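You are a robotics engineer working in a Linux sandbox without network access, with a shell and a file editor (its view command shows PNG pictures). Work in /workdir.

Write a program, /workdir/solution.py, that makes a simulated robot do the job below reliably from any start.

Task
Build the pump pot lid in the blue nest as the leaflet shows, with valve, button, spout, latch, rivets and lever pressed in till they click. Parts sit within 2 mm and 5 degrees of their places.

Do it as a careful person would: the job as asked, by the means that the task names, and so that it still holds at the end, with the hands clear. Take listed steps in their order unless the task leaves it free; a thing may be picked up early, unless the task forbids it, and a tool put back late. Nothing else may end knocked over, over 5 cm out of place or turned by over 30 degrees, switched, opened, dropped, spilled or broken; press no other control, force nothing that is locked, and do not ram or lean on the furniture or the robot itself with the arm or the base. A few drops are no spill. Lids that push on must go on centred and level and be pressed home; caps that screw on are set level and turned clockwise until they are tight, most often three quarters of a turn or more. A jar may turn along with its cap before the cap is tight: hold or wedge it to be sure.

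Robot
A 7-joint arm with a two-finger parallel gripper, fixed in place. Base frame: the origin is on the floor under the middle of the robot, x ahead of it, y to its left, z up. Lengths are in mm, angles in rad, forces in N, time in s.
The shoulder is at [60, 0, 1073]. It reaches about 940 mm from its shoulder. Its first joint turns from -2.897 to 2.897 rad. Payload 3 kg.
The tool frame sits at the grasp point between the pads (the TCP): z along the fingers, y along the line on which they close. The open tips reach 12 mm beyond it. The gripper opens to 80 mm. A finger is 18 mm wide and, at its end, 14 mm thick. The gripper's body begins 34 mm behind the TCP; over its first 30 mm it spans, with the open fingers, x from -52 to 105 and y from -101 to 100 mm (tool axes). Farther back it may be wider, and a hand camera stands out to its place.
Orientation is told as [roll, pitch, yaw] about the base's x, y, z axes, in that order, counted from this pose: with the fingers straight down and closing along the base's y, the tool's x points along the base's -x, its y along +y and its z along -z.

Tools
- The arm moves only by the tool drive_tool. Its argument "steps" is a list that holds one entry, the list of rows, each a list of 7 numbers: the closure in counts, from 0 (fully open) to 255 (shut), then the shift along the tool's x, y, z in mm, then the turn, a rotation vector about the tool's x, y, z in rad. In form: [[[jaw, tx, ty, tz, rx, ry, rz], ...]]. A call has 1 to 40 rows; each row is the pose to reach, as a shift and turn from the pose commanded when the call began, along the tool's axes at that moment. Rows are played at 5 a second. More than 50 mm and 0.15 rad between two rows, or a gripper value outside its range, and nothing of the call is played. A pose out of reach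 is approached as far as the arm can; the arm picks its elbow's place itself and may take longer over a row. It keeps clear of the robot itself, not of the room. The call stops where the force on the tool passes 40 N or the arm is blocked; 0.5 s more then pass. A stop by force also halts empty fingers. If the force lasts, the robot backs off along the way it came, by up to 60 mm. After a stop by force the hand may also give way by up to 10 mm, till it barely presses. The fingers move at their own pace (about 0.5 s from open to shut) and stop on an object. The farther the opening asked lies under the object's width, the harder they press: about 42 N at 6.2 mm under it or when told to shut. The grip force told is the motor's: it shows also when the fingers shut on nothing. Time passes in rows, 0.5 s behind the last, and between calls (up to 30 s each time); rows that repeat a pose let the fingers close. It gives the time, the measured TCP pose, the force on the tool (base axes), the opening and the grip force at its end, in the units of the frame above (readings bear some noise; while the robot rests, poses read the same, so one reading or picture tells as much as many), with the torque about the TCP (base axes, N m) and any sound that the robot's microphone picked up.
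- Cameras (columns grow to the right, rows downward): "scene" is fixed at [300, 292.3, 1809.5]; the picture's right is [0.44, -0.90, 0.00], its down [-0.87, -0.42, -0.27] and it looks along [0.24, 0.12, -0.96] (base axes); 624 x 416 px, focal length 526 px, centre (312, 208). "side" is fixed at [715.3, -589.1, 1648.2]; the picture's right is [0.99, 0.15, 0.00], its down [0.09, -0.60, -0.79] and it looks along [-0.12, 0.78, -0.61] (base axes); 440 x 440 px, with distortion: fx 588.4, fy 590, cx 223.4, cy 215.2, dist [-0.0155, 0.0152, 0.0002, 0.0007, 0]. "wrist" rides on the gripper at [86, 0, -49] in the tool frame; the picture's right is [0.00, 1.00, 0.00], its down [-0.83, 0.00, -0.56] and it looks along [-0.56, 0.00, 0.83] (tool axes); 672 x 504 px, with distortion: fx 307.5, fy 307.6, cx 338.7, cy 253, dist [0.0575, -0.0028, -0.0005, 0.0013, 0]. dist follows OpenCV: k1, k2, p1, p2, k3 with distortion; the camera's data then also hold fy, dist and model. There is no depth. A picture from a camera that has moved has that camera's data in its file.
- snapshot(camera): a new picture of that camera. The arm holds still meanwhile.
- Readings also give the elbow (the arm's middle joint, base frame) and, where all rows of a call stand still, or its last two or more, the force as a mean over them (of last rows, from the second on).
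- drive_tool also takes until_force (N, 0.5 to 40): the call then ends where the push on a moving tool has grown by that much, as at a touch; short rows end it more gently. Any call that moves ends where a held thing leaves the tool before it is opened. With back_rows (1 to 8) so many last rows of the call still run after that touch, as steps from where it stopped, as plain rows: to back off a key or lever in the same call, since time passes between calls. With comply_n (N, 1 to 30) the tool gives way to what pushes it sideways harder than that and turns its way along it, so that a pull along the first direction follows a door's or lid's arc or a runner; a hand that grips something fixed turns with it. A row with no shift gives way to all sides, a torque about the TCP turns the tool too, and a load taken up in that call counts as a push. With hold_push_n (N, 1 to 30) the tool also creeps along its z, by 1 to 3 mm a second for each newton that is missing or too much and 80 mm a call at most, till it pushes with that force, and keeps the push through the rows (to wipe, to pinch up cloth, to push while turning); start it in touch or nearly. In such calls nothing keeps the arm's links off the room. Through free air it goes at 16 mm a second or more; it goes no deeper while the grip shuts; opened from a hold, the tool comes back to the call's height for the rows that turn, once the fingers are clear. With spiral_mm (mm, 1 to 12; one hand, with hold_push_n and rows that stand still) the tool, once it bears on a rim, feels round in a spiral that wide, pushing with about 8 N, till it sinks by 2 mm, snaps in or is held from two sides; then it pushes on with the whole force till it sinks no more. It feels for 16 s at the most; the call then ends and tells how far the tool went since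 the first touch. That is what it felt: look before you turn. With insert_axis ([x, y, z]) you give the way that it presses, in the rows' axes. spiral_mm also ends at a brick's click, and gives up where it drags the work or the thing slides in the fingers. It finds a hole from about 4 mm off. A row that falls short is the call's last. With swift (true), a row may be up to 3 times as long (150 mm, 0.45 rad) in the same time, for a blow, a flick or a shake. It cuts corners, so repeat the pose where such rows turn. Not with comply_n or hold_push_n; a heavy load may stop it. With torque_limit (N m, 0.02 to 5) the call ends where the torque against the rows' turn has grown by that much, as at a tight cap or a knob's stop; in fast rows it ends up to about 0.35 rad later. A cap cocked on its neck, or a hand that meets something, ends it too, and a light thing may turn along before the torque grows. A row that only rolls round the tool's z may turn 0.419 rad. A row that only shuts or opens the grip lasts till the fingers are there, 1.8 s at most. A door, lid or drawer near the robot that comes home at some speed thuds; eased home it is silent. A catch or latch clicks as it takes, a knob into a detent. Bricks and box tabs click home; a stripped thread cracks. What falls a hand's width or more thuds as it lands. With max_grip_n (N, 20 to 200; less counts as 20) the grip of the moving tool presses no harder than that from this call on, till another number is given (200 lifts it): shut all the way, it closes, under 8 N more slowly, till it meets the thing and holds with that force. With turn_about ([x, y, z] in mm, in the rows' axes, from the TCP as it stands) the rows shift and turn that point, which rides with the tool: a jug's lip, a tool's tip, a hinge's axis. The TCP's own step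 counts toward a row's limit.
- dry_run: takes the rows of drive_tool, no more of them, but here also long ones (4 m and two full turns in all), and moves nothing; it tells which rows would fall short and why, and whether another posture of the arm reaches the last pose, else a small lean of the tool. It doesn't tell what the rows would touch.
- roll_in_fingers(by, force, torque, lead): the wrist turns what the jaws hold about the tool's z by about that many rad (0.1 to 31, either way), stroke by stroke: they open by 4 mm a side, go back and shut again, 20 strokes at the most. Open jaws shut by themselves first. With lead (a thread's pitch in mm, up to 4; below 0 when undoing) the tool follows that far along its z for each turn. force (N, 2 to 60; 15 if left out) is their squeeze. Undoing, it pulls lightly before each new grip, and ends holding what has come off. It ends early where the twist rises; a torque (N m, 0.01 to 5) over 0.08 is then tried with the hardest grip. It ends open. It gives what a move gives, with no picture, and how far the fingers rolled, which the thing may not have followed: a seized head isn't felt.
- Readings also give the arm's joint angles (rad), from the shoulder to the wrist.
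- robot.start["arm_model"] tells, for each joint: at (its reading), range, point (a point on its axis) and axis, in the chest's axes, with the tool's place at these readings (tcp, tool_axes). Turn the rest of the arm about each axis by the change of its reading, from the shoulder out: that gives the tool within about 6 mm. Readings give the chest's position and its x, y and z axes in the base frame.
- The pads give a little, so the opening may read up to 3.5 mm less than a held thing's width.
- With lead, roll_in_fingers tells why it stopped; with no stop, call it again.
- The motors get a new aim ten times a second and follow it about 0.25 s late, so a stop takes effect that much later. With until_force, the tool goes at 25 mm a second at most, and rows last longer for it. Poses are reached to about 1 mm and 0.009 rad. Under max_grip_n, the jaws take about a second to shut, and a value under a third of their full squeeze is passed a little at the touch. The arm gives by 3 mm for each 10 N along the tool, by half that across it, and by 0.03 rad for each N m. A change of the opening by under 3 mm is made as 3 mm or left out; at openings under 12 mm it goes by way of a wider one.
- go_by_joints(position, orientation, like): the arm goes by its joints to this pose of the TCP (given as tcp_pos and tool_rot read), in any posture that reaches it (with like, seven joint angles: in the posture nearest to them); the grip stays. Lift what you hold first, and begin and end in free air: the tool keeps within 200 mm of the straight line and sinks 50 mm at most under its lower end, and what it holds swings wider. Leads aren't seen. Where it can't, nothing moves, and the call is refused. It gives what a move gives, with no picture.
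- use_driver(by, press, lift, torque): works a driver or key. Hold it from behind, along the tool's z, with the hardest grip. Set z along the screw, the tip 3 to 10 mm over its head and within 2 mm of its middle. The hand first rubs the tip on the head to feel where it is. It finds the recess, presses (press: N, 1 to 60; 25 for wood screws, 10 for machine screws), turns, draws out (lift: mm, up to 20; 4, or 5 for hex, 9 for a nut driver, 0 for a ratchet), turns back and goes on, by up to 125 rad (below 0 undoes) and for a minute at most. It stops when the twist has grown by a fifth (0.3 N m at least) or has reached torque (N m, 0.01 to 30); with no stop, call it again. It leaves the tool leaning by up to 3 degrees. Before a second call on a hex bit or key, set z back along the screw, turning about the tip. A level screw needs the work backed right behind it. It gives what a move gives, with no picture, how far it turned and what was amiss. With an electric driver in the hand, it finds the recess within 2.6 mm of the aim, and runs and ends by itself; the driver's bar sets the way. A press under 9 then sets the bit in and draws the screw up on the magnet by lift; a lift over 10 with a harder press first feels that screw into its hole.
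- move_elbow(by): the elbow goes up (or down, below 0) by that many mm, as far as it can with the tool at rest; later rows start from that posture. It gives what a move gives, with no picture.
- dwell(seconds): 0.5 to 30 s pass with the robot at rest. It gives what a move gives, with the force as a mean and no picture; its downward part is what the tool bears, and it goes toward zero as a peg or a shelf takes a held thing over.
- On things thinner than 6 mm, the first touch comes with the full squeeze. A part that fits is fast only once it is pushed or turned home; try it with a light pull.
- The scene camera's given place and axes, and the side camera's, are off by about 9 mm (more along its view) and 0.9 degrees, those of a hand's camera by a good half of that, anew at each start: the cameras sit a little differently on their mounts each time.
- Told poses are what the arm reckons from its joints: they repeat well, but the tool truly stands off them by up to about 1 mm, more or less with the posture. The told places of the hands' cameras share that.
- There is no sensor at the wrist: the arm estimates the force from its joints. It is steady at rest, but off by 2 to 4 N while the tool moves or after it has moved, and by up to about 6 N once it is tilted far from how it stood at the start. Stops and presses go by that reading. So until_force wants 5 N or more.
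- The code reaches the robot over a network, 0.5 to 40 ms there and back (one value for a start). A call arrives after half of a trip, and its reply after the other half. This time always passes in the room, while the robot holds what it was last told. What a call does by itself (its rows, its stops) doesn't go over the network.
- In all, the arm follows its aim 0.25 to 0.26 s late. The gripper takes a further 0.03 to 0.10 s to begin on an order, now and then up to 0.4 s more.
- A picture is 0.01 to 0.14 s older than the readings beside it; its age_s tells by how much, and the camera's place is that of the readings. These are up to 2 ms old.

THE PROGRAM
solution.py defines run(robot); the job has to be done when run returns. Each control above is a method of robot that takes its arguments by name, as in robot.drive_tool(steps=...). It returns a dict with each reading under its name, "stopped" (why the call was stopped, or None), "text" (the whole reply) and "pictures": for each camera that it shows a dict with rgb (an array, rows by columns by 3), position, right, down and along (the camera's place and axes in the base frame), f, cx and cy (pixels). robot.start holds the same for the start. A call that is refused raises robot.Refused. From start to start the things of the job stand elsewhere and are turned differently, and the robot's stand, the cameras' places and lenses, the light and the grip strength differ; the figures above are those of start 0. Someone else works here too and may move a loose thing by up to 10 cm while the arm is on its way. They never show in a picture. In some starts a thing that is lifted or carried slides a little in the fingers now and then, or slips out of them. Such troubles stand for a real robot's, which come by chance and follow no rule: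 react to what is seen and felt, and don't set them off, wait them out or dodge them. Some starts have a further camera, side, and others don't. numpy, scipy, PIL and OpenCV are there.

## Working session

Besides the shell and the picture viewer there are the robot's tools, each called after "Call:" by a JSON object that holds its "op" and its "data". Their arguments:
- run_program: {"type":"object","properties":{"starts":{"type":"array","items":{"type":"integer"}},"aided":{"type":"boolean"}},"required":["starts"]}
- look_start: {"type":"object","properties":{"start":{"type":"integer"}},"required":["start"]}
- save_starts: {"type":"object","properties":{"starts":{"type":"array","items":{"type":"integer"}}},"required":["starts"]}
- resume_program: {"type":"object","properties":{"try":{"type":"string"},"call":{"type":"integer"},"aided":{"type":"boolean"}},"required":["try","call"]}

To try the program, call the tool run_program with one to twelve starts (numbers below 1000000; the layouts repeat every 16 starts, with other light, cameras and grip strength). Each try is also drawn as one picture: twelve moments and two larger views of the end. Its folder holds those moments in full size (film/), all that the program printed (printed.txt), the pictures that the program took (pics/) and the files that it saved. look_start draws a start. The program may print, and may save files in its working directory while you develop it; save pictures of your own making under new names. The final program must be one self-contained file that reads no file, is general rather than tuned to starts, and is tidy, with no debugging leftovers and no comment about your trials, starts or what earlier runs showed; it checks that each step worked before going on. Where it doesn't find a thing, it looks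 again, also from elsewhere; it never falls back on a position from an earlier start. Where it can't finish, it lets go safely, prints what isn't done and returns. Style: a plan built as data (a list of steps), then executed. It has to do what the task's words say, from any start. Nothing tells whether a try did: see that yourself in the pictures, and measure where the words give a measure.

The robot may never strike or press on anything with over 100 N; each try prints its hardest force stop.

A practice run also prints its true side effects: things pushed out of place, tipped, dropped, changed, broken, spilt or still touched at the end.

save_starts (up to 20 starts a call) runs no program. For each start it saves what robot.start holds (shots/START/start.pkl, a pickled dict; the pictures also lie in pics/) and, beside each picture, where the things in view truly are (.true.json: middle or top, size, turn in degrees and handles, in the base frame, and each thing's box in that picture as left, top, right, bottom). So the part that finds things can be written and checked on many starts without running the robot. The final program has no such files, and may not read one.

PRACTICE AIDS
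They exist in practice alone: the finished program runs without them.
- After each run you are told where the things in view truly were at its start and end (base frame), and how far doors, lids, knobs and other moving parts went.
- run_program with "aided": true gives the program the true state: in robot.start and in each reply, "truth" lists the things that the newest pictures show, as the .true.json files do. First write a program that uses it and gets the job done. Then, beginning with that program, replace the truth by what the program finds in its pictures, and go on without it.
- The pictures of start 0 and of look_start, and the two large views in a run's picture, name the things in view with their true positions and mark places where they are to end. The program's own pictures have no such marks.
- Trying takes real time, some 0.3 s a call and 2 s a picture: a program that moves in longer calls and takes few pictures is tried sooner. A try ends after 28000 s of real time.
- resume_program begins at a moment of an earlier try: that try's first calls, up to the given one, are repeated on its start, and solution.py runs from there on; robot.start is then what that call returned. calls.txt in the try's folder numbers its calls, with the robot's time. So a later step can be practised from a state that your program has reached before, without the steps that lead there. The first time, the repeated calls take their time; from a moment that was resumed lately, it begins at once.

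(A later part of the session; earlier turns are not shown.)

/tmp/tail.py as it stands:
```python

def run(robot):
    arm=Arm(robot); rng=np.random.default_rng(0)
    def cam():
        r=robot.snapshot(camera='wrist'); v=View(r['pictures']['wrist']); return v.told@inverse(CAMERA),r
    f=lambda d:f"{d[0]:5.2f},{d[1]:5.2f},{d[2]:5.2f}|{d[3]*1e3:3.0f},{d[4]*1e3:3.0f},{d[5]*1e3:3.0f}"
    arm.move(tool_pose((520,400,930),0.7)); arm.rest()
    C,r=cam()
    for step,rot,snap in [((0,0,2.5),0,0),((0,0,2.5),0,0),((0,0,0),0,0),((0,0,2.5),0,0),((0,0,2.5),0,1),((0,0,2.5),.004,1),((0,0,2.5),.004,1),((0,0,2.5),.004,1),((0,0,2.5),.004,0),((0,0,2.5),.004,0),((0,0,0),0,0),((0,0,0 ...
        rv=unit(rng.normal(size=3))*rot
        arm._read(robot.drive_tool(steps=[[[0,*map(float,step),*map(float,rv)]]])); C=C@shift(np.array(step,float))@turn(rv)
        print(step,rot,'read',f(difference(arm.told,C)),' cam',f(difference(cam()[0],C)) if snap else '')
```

```bash
cd /workdir/dev; ./build.sh; wc -l /workdir/solution.py p[0-9][0-9]_*.py; ls /workdir /workdir/dev; cat build.sh ed.py
```

```text
1996 ../solution.py
  1996 /workdir/solution.py
    96 p10_geom.py
   173 p20_shape.py
   295 p30_view.py
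   178 p40_parts.py
   193 p50_arm.py
   234 p60_bench.py
   243 p70_plan.py
   220 p80_scout.py
   310 p85_worker.py
    54 p90_main.py
  3992 total
/workdir:
dev
pics
runs
shots
solution.py
start0

/workdir/dev:
bak
base.py
build.sh
c1.py
cal0.pkl
cal1.pkl
cal10.pkl
cal11.pkl
cal12.pkl
cal13.pkl
cal14.pkl
cal15.pkl
cal2.pkl
cal3.pkl
cal4.pkl
cal5.pkl
cal6.pkl
cal7.pkl
cal8.pkl
cal9.pkl
cam.py
d1.py
d2.py
d3.py
data.py
devlib.py
e.py
e1.py
ed.py
found0.pkl
found1.pkl
found10.pkl
found11.pkl
found12.pkl
found13.pkl
found14.pkl
found15.pkl
found2.pkl
found3.pkl
found4.pkl
found5.pkl
found6.pkl
found7.pkl
found8.pkl
found9.pkl
g1.py
g2.py
gt0.pkl
gt1.pkl
gt10.pkl
gt11.pkl
gt12.pkl
gt13.pkl
gt14.pkl
gt15.pkl
gt2.pkl
gt3.pkl
gt4.pkl
gt5.pkl
gt6.pkl
gt7.pkl
gt8.pkl
gt9.pkl
k1.py
k2.py
m1.py
m2.py
m3.py
m4.py
m5.py
m6.py
m7.py
meas.py
mont.py
p10_geom.py
p20_shape.py
p30_view.py
p40_parts.py
p50_arm.py
p60_bench.py
p7.pkl
p70_plan.py
p80_scout.py
p85_worker.py
p90_main.py
s1.py
show.py
st.py
t1.py
t2.py
t3.py
tail_collect.py
tail_j.py
w1.py
w2.py
#!/bin/bash
# usage: build.sh tail.py
cd /workdir/dev
cat p[0-9][0-9]_*.py "$@" > ../solution.py
python -c "compile(open('/workdir/solution.py').read(),'s','exec')" && wc -l ../solution.py
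def sub(f,a,b,n=1):
    s=open(f).read(); assert a in s,(f,a); open(f,'w').write(s.replace(a,b,n))
def between(f,a,b,new):
    s=open(f).read(); i=s.index(a); j=s.index(b,i) if b else len(s); open(f,'w').write(s[:i]+new+s[j:])
```

```bash
cd /workdir/dev; cat p10_geom.py p20_shape.py p30_view.py
```

```text
import collections
import contextlib
import dataclasses
import functools
import itertools
import math

import cv2
import numpy as np
from scipy.spatial.transform import Rotation

# ---------------------------------------------------------------------------
# Poses: 4 x 4 matrices, mm and rad
# ---------------------------------------------------------------------------

X, Y, Z = np.eye(3)


def pose(rotation=None, place=(0.0, 0.0, 0.0)):
    out = np.eye(4)
    if rotation is not None:
        out[:3, :3] = rotation
    out[:3, 3] = place
    return out


def shift(x, y=0.0, z=0.0):
    return pose(place=x if np.ndim(x) else (x, y, z))


def turn(vector):
    return pose(cv2.Rodrigues(np.asarray(vector, float))[0])


def level(x, y, z, yaw=0.0):
    return shift(x, y, z) @ turn(Z * yaw)


def raised(where, height):
    return shift(0, 0, height) @ where


def inverse(a):
    return np.linalg.inv(a)


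def apply(a, points):
    return np.asarray(points, float) @ a[:3, :3].T + a[:3, 3]


def rotvec(a):
    return Rotation.from_matrix(a[:3, :3]).as_rotvec()


def nudge(a, step):
    """The pose shifted by step[:3] and turned by step[3:] about its own origin, in the outer axes."""
    return pose(turn(step[3:])[:3, :3] @ a[:3, :3], a[:3, 3] + step[:3])


def difference(a, b):
    """The step that nudges b onto a."""
    return np.r_[a[:3, 3] - b[:3, 3], rotvec(a @ inverse(b))]


def norm(vector):
    return float(np.linalg.norm(vector))


def unit(vector):
    vector = np.asarray(vector, float)
    return vector / (np.sqrt(np.einsum("...i,...i", vector, vector))[..., None] + 1e-12)


def wrap(angle):
    return (angle + math.pi) % math.tau - math.pi


def tilt(a):
    """The angle between the pose's z and straight up."""
    return math.acos(np.clip(a[2, 2], -1, 1))


def bearing(vector):
    return math.atan2(vector[1], vector[0])


def polar(radius, angle):
    return np.array([radius * math.cos(angle), radius * math.sin(angle), 0.0])


def align(a, b):
    """The shortest turn that brings direction a onto direction b."""
    axis = np.cross(a, b)
    if norm(axis) < 1e-9 and np.dot(a, b) < 0:
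        return turn(unit(np.cross(a, X if abs(a[0]) < 0.9 else Y)) * math.pi)
    return turn(unit(axis) * math.atan2(norm(axis), np.dot(a, b)))


# ---------------------------------------------------------------------------
# Shapes: solids, and the edges that a camera sees of them
# ---------------------------------------------------------------------------

def slab_span(start, way, low, high):
    a, b = (low - start) / way, (high - start) / way
    return np.minimum(a, b), np.maximum(a, b)


def disc_span(x, y, way_x, way_y, radius):
    a = way_x * way_x + way_y * way_y
    b = x * way_x + y * way_y
    root = np.sqrt(np.maximum(b * b - a * (x * x + y * y - radius * radius), 0.0))
    return (-b - root) / a, (-b + root) / a


class Shape:
    """Upright tubes and boxes. Edges carry a sign: +1 where their inner side is the darker one.

    blur is the margin by which the solids are grown where they hide another thing.
    """

    def __init__(self, blur=-0.4, see_through=False):
        self.blur, self.see_through = blur, see_through
        self.tubes, self.boxes = np.zeros((0, 6)), np.zeros((0, 6))
        self.rods, self.edges = np.zeros((0, 7)), np.zeros((0, 7))

    def _add(self, points, tangents, sign):
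        self.edges = np.vstack([self.edges, np.c_[points, tangents, np.full(len(points), sign)]])
        return self

    def ring(self, radius, z, at=(0, 0), sign=0, count=None):
        angles = np.linspace(0, math.tau, count or int(np.clip(radius * 3, 16, 96)), endpoint=False)
        c, s = np.cos(angles), np.sin(angles)
        return self._add(np.c_[at[0] + radius * c, at[1] + radius * s, z + 0 * c], np.c_[-s, c, 0 * c], sign)

    def line(self, a, b, sign=0, count=None):
        a, b = np.array(a, float), np.array(b, float)
        count = count or int(np.clip(norm(b - a) / 1.5, 4, 30))
        share = (np.arange(count) + 1.0)[:, None] / (count + 1)
        return self._add(a + share * (b - a), np.tile(unit(b - a), (count, 1)), sign)

    def outline(self, corners, z, sign=0, count=None):
        for a, b in zip(corners, corners[1:]):
            self.line((*a, z), (*b, z), sign, count)
        return self

    def frame(self, x0, x1, y0, y1, z, sign=0, count=None):
        return self.outline([(x0, y0), (x1, y0), (x1, y1), (x0, y1), (x0, y0)], z, sign, count)

    def rod(self, radius, a, b, count=None):
        """A rounded surface about the line from a to b, whose outline depends on where it is seen from."""
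        a, b = np.array(a, float), np.array(b, float)
        points = np.linspace(a, b, (count or int(np.clip(norm(b - a) / 1.2, 3, 16))) + 2)[1:-1]
        self.rods = np.vstack([self.rods, [(*point, *unit(b - a), radius) for point in points]])
        return self

    def flank(self, radius, z0, z1, at=(0, 0), count=None):
        return self.rod(radius, (*at, z0), (*at, z1), count)

    def tube(self, radius, z0, z1, at=(0, 0), bore=0.0):
        self.tubes = np.vstack([self.tubes, (at[0], at[1], radius, bore, z0, z1)])
        return self

    def box(self, x0, x1, y0, y1, z0, z1):
        self.boxes = np.vstack([self.boxes, (x0, x1, y0, y1, z0, z1)])
        return self

    def block(self, x0, x1, y0, y1, z0, z1, count=None):
        """A box with all of its edges."""
        self.frame(x0, x1, y0, y1, z0, count=count).frame(x0, x1, y0, y1, z1, count=count)
        for x, y in ((x0, y0), (x1, y0), (x1, y1), (x0, y1)):
            self.line((x, y, z0), (x, y, z1), count=count)
        return self.box(x0, x1, y0, y1, z0, z1)

    def pillow(self, radius, x0, x1, y0, y1, z0, z1, count=None):
        """A box with rounded edges."""
        outer = np.array([(x0, x1), (y0, y1), (z0, z1)], float)
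        inner = outer + (radius, -radius)
        for a, b in itertools.combinations(itertools.product(*inner), 2):
            if np.count_nonzero(np.subtract(a, b)) == 1:
                self.rod(radius, a, b, count)
        for axis in range(3):
            self.box(*np.where(np.arange(3)[:, None] == axis, outer, inner).ravel())
        return self

    def hulls(self):
        return list(self.skins(25.0))

    def bounds(self):
        points = np.vstack(self.hulls)
        return points.min(0), points.max(0)

    def contour(self, eye):
        """Rows of point, tangent and sign for all edges and for the rods' outlines as seen from the eye."""
        points, axes, radius = self.rods[:, :3], self.rods[:, 3:6], self.rods[:, 6:]
        toward = eye - points - axes * ((eye - points) * axes).sum(1)[:, None]
        cosine = np.minimum(radius / (np.linalg.norm(toward, axis=1)[:, None] + 1e-9), 1)
        forward, aside = unit(toward) * cosine, np.cross(axes, unit(toward)) * np.sqrt(1 - cosine ** 2)
        return np.concatenate([self.edges, *(np.c_[points + radius * (forward + side * aside), axes, 0 * radius]
                                             for side in (-1, 1))])

    def may_hide(self, centre, radius, eye):
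        """Whether the solids come near the way from the eye to a ball."""
        low, high = self.bounds
        near, far = slab_span(centre, eye - centre + 1e-9, low - radius - 1, high + radius + 1)
        return not self.see_through and max(near.max(), 0) < min(far.min(), 1)

    def hides(self, points, eye, grow=-0.15):
        """Which points have some of the solids, grown by a margin, between them and the eye."""
        hidden = np.zeros(len(points), bool)
        starts, ways = points.T, unit(eye - points).T + 1e-9
        if len(self.boxes):
            near, far = 0.0, np.inf
            for start, way, (low, high) in zip(starts, ways, self.boxes.T.reshape(3, 2, -1, 1)):
                enter, leave = slab_span(start, way, low - grow, high + grow)
                near, far = np.maximum(near, enter), np.minimum(far, leave)
            hidden |= (far - near > 0.05).any(0)
        if len(self.tubes):
            x, y, radius, bore, z0, z1 = self.tubes.T[..., None]
            near, far = slab_span(starts[2], ways[2], z0 - grow, z1 + grow)
            enter, leave = disc_span(starts[0] - x, starts[1] - y, ways[0], ways[1], radius + grow)
            near, far = np.maximum(np.maximum(near, enter), 0), np.minimum(far, leave)
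            enter, leave = disc_span(starts[0] - x, starts[1] - y, ways[0], ways[1], (bore - grow) * (bore > 0))
            hollow = np.maximum(np.minimum(far, leave) - np.maximum(near, enter), 0)
            hidden |= (far - near - hollow > 0.05).any(0)
        return hidden

    def distance(self, points):
        """How far each point is from the solids; below 0 inside."""
        x0, x1, y0, y1, z0, z1 = self.boxes.T[..., None]
        x, y, radius, bore, bottom, top = self.tubes.T[..., None]
        px, py, pz = points.T
        r = np.hypot(px - x, py - y)
        gaps = np.concatenate([[np.maximum(x0 - px, px - x1), np.maximum(y0 - py, py - y1), np.maximum(z0 - pz, pz - z1)],
                               [r - radius, np.where(bore > 0, bore - r, -np.inf), np.maximum(bottom - pz, pz - top)]], 1)
        return (np.sqrt((np.maximum(gaps, 0) ** 2).sum(0)) + np.minimum(gaps.max(0), 0)).min(0)

    def height(self, points):
        """The top of the solids over each point; 0 beside them."""
        px, py, top = points[..., 0], points[..., 1], np.zeros(points.shape[:-1])
        for x0, x1, y0, y1, _, z1 in self.boxes:
            top = np.maximum(top, z1 * ((px > x0) & (px < x1) & (py > y0) & (py < y1)))
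        for x, y, radius, bore, _, z1 in self.tubes:
            r = np.hypot(px - x, py - y)
            top = np.maximum(top, z1 * ((r >= bore) & (r < radius)))
        return top

    def skins(self, pitch):
        """For each solid, points on its surface about pitch apart."""
        def spaced(low, high):
            return np.linspace(low, high, int(math.ceil((high - low) / pitch)) + 1)

        for low, high in zip(self.boxes[:, ::2], self.boxes[:, 1::2]):
            grid = np.stack(np.meshgrid(*map(spaced, low, high)), -1).reshape(-1, 3)
            yield grid[(np.isclose(grid, low) | np.isclose(grid, high)).any(1)]
        for x, y, radius, _, z0, z1 in self.tubes:
            angles = np.linspace(0, math.tau, 4 * max(4, int(math.ceil(radius * 1.6 / pitch))), endpoint=False)
            yield np.vstack([np.c_[x + radius * np.cos(angles), y + radius * np.sin(angles), z + 0 * angles]
                             for z in spaced(z0, z1)])

    def skin(self, pitch):
        return np.vstack(list(self.skins(pitch)))

    def crust(self):
        """Points on all faces of the solids, under a millimetre apart."""
        faces = [Shape().tube(ring, z, z, (x, y)).skin(0.8) for x, y, radius, bore, *ends in self.tubes
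                 for ring in np.arange(bore, radius, 0.8) for z in ends]
        return np.vstack([self.skin(0.8), *faces])


# ---------------------------------------------------------------------------
# Pictures, and fitting shapes to their edges
# ---------------------------------------------------------------------------

class View:
    """One picture with its camera. mount is how the camera truly sits against its told pose."""

    def __init__(self, picture, mount=None):
        self.rgb = np.asarray(picture["rgb"], np.float32)
        self.tone = cv2.GaussianBlur(16.0 * np.sqrt(self.rgb + 8.0), (0, 0), 0.6)
        axes = Rotation.from_matrix(np.array([picture[k] for k in ("right", "down", "along")], float).T)
        self.told = pose(axes.as_matrix(), picture["position"])
        self.pose = self.told if mount is None else self.told @ mount
        self.focal = np.array([picture["f"], picture.get("fy", picture["f"])], float)
        self.centre = np.array([picture["cx"], picture["cy"]], float)
        self.dist = np.array(picture.get("dist", np.zeros(5)), float)
        self.fingers = []

    @property
    def eye(self):
        return self.pose[:3, 3]

    def project(self, points, camera=None):
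        camera = self.pose if camera is None else camera
        local = (points - camera[:3, 3]) @ camera[:3, :3]
        depth = np.maximum(local[..., 2], 0.5 * np.hypot(local[..., 0], local[..., 1]) + 1e-6)
        x, y = local[..., 0] / depth, local[..., 1] / depth
        k1, k2, p1, p2, k3 = self.dist
        r2 = x * x + y * y
        gain = 1 + r2 * (k1 + r2 * (k2 + r2 * k3)) + 2 * (p1 * y + p2 * x)
        pixels = np.empty(np.shape(x) + (2,))
        pixels[..., 0] = (x * gain + p2 * r2) * self.focal[0] + self.centre[0]
        pixels[..., 1] = (y * gain + p1 * r2) * self.focal[1] + self.centre[1]
        return pixels

    def rays(self, pixels):
        matrix = np.array([[self.focal[0], 0, self.centre[0]], [0, self.focal[1], self.centre[1]], [0, 0, 1]])
        flat = cv2.undistortPoints(np.asarray(pixels, float).reshape(-1, 1, 2), matrix, self.dist).reshape(-1, 2)
        return np.c_[flat, np.ones(len(flat))] @ self.pose[:3, :3].T

    def on_level(self, pixels, z):
        rays = self.rays(pixels)
        return self.eye + rays * (z - self.eye[2]) / rays[:, 2:]

    def within(self, pixels, margin=5):
        x, y, (rows, columns) = pixels[..., 0], pixels[..., 1], self.rgb.shape[:2]
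        return (x > margin) & (y > margin) & (x < columns - 1 - margin) & (y < rows - 1 - margin)

    def sample(self, pixels, image=None):
        flat = pixels.reshape(-1, 2).astype(np.float32)
        grid = np.concatenate([flat, np.zeros((256 - len(flat) % 256, 2), np.float32)]).reshape(-1, 256, 2)
        image = self.tone if image is None else image
        values = cv2.remap(image, grid, None, cv2.INTER_LINEAR, borderMode=cv2.BORDER_REPLICATE)
        return values.reshape(grid.shape[0] * 256, -1)[:len(flat)].reshape(pixels.shape[:-1] + image.shape[2:])

    def uncovered(self, others):
        """The picture's mask of what neither the fingers nor the other things may cover."""
        mask = np.ones(self.rgb.shape[:2], np.float32)
        for shape, where in (*others, *self.fingers):
            for points in shape.hulls:
                hull = cv2.convexHull(np.rint(self.project(apply(where, points))).astype(np.int32))
                cv2.fillConvexPoly(mask, hull, 0.0)
        return cv2.erode(mask, np.ones((3, 3)))

    def in_the_way(self, others, centre, radius):
        """Those of the other things and the fingers that may hide something of a ball."""
        return [(shape, where) for shape, where in (*others, *self.fingers)
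                if shape.may_hide((centre - where[:3, 3]) @ where[:3, :3], radius, (self.eye - where[:3, 3]) @ where[:3, :3])]

    def open_to(self, points, screens):
        """Which points lie in the picture with none of the screens before them."""
        seen = self.within(self.project(points))
        for shape, where in screens:
            back = inverse(where)
            seen &= ~shape.hides(apply(back, points), apply(back, self.eye), shape.blur)
        return seen

    def visible(self, shape, placed, screens=()):
        """The shape's edge rows that this picture shows."""
        eye = apply(inverse(placed), self.eye)
        rows = shape.contour(eye)
        rows = rows[~shape.hides(rows[:, :3], eye)]
        return rows[self.open_to(apply(placed, rows[:, :3]), screens)]

    def trace(self, rows, placed):
        """Pixels and outward normals of edge rows."""
        pixels = self.project(apply(placed, rows[:, :3]))
        along = unit(self.project(apply(placed, rows[:, :3] + 0.2 * rows[:, 3:6])) - pixels)
        return pixels, np.c_[-along[:, 1], along[:, 0]]

    def find_edges(self, pixels, normals, signs, reach):
        """For each pixel the offset along its normal of the likeliest edge, and that edge's weight."""
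        offsets = np.arange(-reach - 1.5, reach + 1.6, 0.5)
        along = np.c_[normals[:, 1], -normals[:, 0]]
        spots = (pixels[:, None, None] + offsets[None, :, None, None] * normals[:, None, None]
                 + np.array([-1.2, 0, 1.2])[None, None, :, None] * along[:, None, None])
        profile = self.sample(spots).mean(2)
        slope = profile[:, 2:] - profile[:, :-2]
        strength = np.linalg.norm(slope, axis=2)
        strength[slope.sum(2) * signs[:, None] < 0] = 0.0
        left, middle, right = strength[:, :-2], strength[:, 1:-1], strength[:, 2:]
        merit = np.where((middle >= left) & (middle > right), middle, 0.0)
        merit = merit * np.exp(-0.5 * (offsets[2:-2] / (0.7 * reach)) ** 2)
        best = (np.arange(len(pixels)), merit.argmax(1))
        bend = np.minimum(left[best] - 2 * middle[best] + right[best], -1e-6)
        offset = offsets[2:-2][best[1]] + 0.25 * np.clip((left[best] - right[best]) / bend, -2, 2)
        return offset, ramp(middle[best], 2.5, 9.0) * (merit[best] > 0)


def ramp(value, low, high):
    return np.clip((value - low) / (high - low), 0.0, 1.0)


def colour_share(rgb, colour):
    """How much, from 0 to 1, each pixel is of the named colour."""
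    r, g, b = np.moveaxis(rgb, -1, 0)
    high, low = rgb.max(-1), rgb.min(-1)
    scale = high + 15.0
    if colour == "red":
        return ramp((r - np.maximum(g, b)) / scale, 0.2, 0.36)
    if colour == "yellow":
        return ramp((np.minimum(r, g + 20) - b) / scale, 0.2, 0.36) * ramp(g / (r + 1), 0.55, 0.7)
    if colour == "blue":
        return ramp((b - r) / scale, 0.14, 0.28) * ramp((b - g) / scale, 0.0, 0.1)
    if colour == "green":
        return ramp((g - np.maximum(r, b)) / scale, 0.15, 0.28) * ramp((r - b) / scale, -0.14, -0.07) * ramp(g, 50, 80)
    if colour == "bench":
        return ramp((g - r) / scale, 0.04, 0.11) * ramp((g - b) / scale, -0.06, 0.0)
    if colour == "dark":
        return ramp((g - r) / scale, 0.16, 0.07) * ramp(high, 125, 85) * ramp((high - low) / scale, 0.32, 0.2)
    if colour == "wire":
        return ramp((g - r) / scale, 0.22, 0.1) * ramp(low, 45, 80)
    if colour == "grey":
        return ramp((high - low) / scale, 0.3, 0.2) * ramp((g - np.maximum(r, b)) / scale, 0.08, 0.03) * ramp(low, 30, 55)
    return ramp((high - low) / scale, 0.28, 0.16) * ramp(low, 75, 120)


def adjust(sights, spread, reaches):
    """Finds the state that lays model edges on picture edges.

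    sights(state) lists (view, camera pose, shape, shape's pose, things in the way);
    spread is how far each entry of the state is expected to be from 0.
    """
    spread = np.asarray(spread, float)
    state = np.zeros(len(spread))
    for reach in reaches:
        marks = []
        for view, camera, shape, placed, screens in sights(state):
            view.pose = camera
            rows = view.visible(shape, placed, screens)
            if len(rows) == 0:
                marks.append(None)
                continue
            pixels, normals = view.trace(rows, placed)
            offset, weight = view.find_edges(pixels, normals, rows[:, 6], reach)
            marks.append((rows[:, :3], pixels + offset[:, None] * normals, normals, weight))
        if all(mark is None for mark in marks):
            break

        def misses(at):
            return np.concatenate([((view.project(apply(placed, mark[0]), camera) - mark[1]) * mark[2]).sum(1)
                                   for (view, camera, _, placed, _), mark in zip(sights(at), marks) if mark])

        weight = np.concatenate([mark[3] for mark in marks if mark])
        miss = misses(state)
        slopes = np.stack([misses(state + step) - miss for step in np.eye(len(state)) * 1e-4], 1) / 1e-4
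        change = np.zeros(len(state))
        for width in (0.8, 0.5, 0.3, 0.25):
            trust = weight / (1 + ((miss + slopes @ change) / (width * reach)) ** 2) / (0.3 * reach + 0.5) ** 2
            change = -np.linalg.solve(slopes.T @ (slopes * trust[:, None]) + np.diag(spread ** -2.0),
                                      slopes.T @ (trust * miss) + state / spread ** 2)
        state = state + change
    return state


def fit(views, part, placed, spread, others=(), reaches=(5, 3, 2, 2), pivot=None):
    """The part's pose, refined; spread holds for shifts and turns in the pivot's frame, else about its middle."""
    middle = apply(placed, part.middle)
    pivot = shift(middle) if pivot is None else pivot
    held = inverse(pivot) @ placed
    screens = [view.in_the_way(others, middle, part.radius + 5) for view in views]

    def moved(state):
        return pivot @ nudge(np.eye(4), state) @ held

    def sights(state):
        where = moved(state)
        return [(view, view.pose, part.shape, where, hiding) for view, hiding in zip(views, screens)]

    return moved(adjust(sights, spread, reaches))


def edge_match(views, part, placed, others=()):
    """How many of the part's edges, from 0 to 1, the pictures show where they should be."""
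    marks = []
    for view in views:
        rows = view.visible(part.shape, placed, view.in_the_way(others, apply(placed, part.middle), part.radius))
        if len(rows) >= 12:
            offset, weight = view.find_edges(*view.trace(rows, placed), rows[:, 6], 2)
            marks.append(weight * np.exp(-0.5 * (offset / 0.9) ** 2))
    return float(np.concatenate(marks).mean()) if marks else 0.0


def colour_match(views, part, placed, others=()):
    marks = []
    for view, (colour, points) in itertools.product(views, part.paint):
        points = apply(placed, points)
        points = points[view.open_to(points, view.in_the_way(others, apply(placed, part.middle), part.radius))]
        if len(points):
            marks.append(colour_share(view.sample(view.project(points), view.rgb), colour))
    return float(np.concatenate(marks).mean()) if marks else 0.9


def bench_around(views, part, placed, others):
    """How much, from 0 to 1, of what lies round the part is bare bench, known things aside."""
    marks = [np.ones(2)]
    for view in views:
        pixels = view.project(apply(placed, part.skin))
        centre = (pixels.min(0) + pixels.max(0)) / 2
        ways = circle_points(1, 0, 24)[:, :2]
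        ring = centre + ways * (((pixels - centre) @ ways.T).max(0) + 6)[:, None]
        points = view.on_level(ring, apply(placed, part.skin)[:, 2].min() + 1)
        seen = view.open_to(points - 0.5 * Z, view.in_the_way(others, apply(placed, part.middle), 2 * part.radius + 20))
        marks.append(colour_share(view.sample(ring, view.rgb), "bench")[seen])
    return float(np.concatenate(marks).mean())


def agreement(views, part, placed, others=()):
    return edge_match(views, part, placed, others) * colour_match(views, part, placed, others)


def best_fit(views, part, guesses, spread, others=(), pivot=None):
    """The best of the fits that begin at these guesses, the first being favoured, and its edge match."""
    fits = [fit(views, part, guess, spread, others, (3, 2, 2), pivot) for guess in guesses]
    scores = [edge_match(views, part, where, others) for where in fits]
    best = np.argmax(np.array(scores) - 0.03 * (np.arange(len(fits)) > 0))
    return fits[best], scores[best]


def edge_maps(tone):
    """For eight directions, how much of an edge facing that way lies at or beside each pixel."""
    gx, gy = (cv2.Sobel(tone, cv2.CV_32F, *order, scale=0.125) for order in ((1, 0), (0, 1)))
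    xx, xy, yy = (gx * gx).sum(2), (gx * gy).sum(2), (gy * gy).sum(2)
    strength = ramp(np.sqrt(xx + yy), 1.2, 6.0)
    maps = []
    for angle in np.arange(8) * math.pi / 8:
        c, s = math.cos(angle), math.sin(angle)
        facing = ((c * c * xx + 2 * c * s * xy + s * s * yy) / (xx + yy + 1e-6)) ** 4
        maps.append(cv2.GaussianBlur((strength * facing).astype(np.float32), (0, 0), 0.7))
    return np.array(maps)


def match(view, part, guesses, radius, others=(), keep=4):
    """Slides each guessed pose across the picture by up to radius; gives the best as (merit, pose)."""
    middle = apply(guesses[0], part.middle)
    screens = view.in_the_way(others, middle, part.radius)
    per_mm = view.focal[0] / norm(middle - view.eye)
    zoom = min(1.0, max(22.0, 0.45 * part.radius) / (part.radius * per_mm))
    slide = int(math.ceil(radius * per_mm * zoom))
    half = slide + int(1.6 * part.radius * per_mm * zoom) + 4
    side = 2 * half + 1
    corner = view.project(middle) - half / zoom
    grid = corner + np.stack(np.meshgrid(*[np.arange(side)] * 2), -1) / zoom
    inside = view.within(grid, 0)
    maps = (edge_maps(view.sample(grid, cv2.GaussianBlur(view.tone, (0, 0), 0.4 / zoom))) * inside).ravel()
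    rgb = view.sample(grid, view.rgb)
    shares = {colour: (colour_share(rgb, colour) * inside).ravel() for colour, _ in part.paint}
    steps = np.stack(np.meshgrid(*[np.arange(-slide, slide + 1)] * 2), -1).reshape(-1, 2)
    steps = steps[np.hypot(*steps.T) <= slide + 0.5]
    strides = steps[:, 1] * side + steps[:, 0]

    def cells(pixels):
        spot = np.clip(np.rint((pixels - corner) * zoom).astype(int), slide, side - 1 - slide)
        return (spot[:, 1] * side + spot[:, 0])[:, None]

    found = []
    for guess in guesses:
        colours = np.concatenate([shares[colour][cells(view.project(apply(guess, points))) + strides]
                                  for colour, points in part.paint]).mean(0)
        worth = np.flatnonzero(colours > max(0.25, colours.max() - 0.45))
        rows = view.visible(part.shape, guess, screens) if len(worth) else ()
        if len(rows) < 12:
            continue
        pixels, normals = view.trace(rows[::1 + len(rows) // 130], guess)
        facing = np.rint(np.arctan2(normals[:, 1], normals[:, 0]) * 8 / math.pi).astype(int) % 8
        merit = maps[facing[:, None] * side * side + cells(pixels) + strides[worth]].mean(0) * colours[worth]
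        found.append((merit.max(), guess, steps[worth[merit.argmax()]] / zoom))
    chosen = []
    for merit, guess, step in sorted(found, key=lambda entry: -entry[0]):
        if len(chosen) < keep and all(part.angle_between(guess, other) > 0.35 for _, other in chosen):
            middle = apply(guess, part.middle)
            chosen.append((merit, shift(view.on_level(view.project(middle) + step, middle[2])[0] - middle) @ guess))
    return chosen
```

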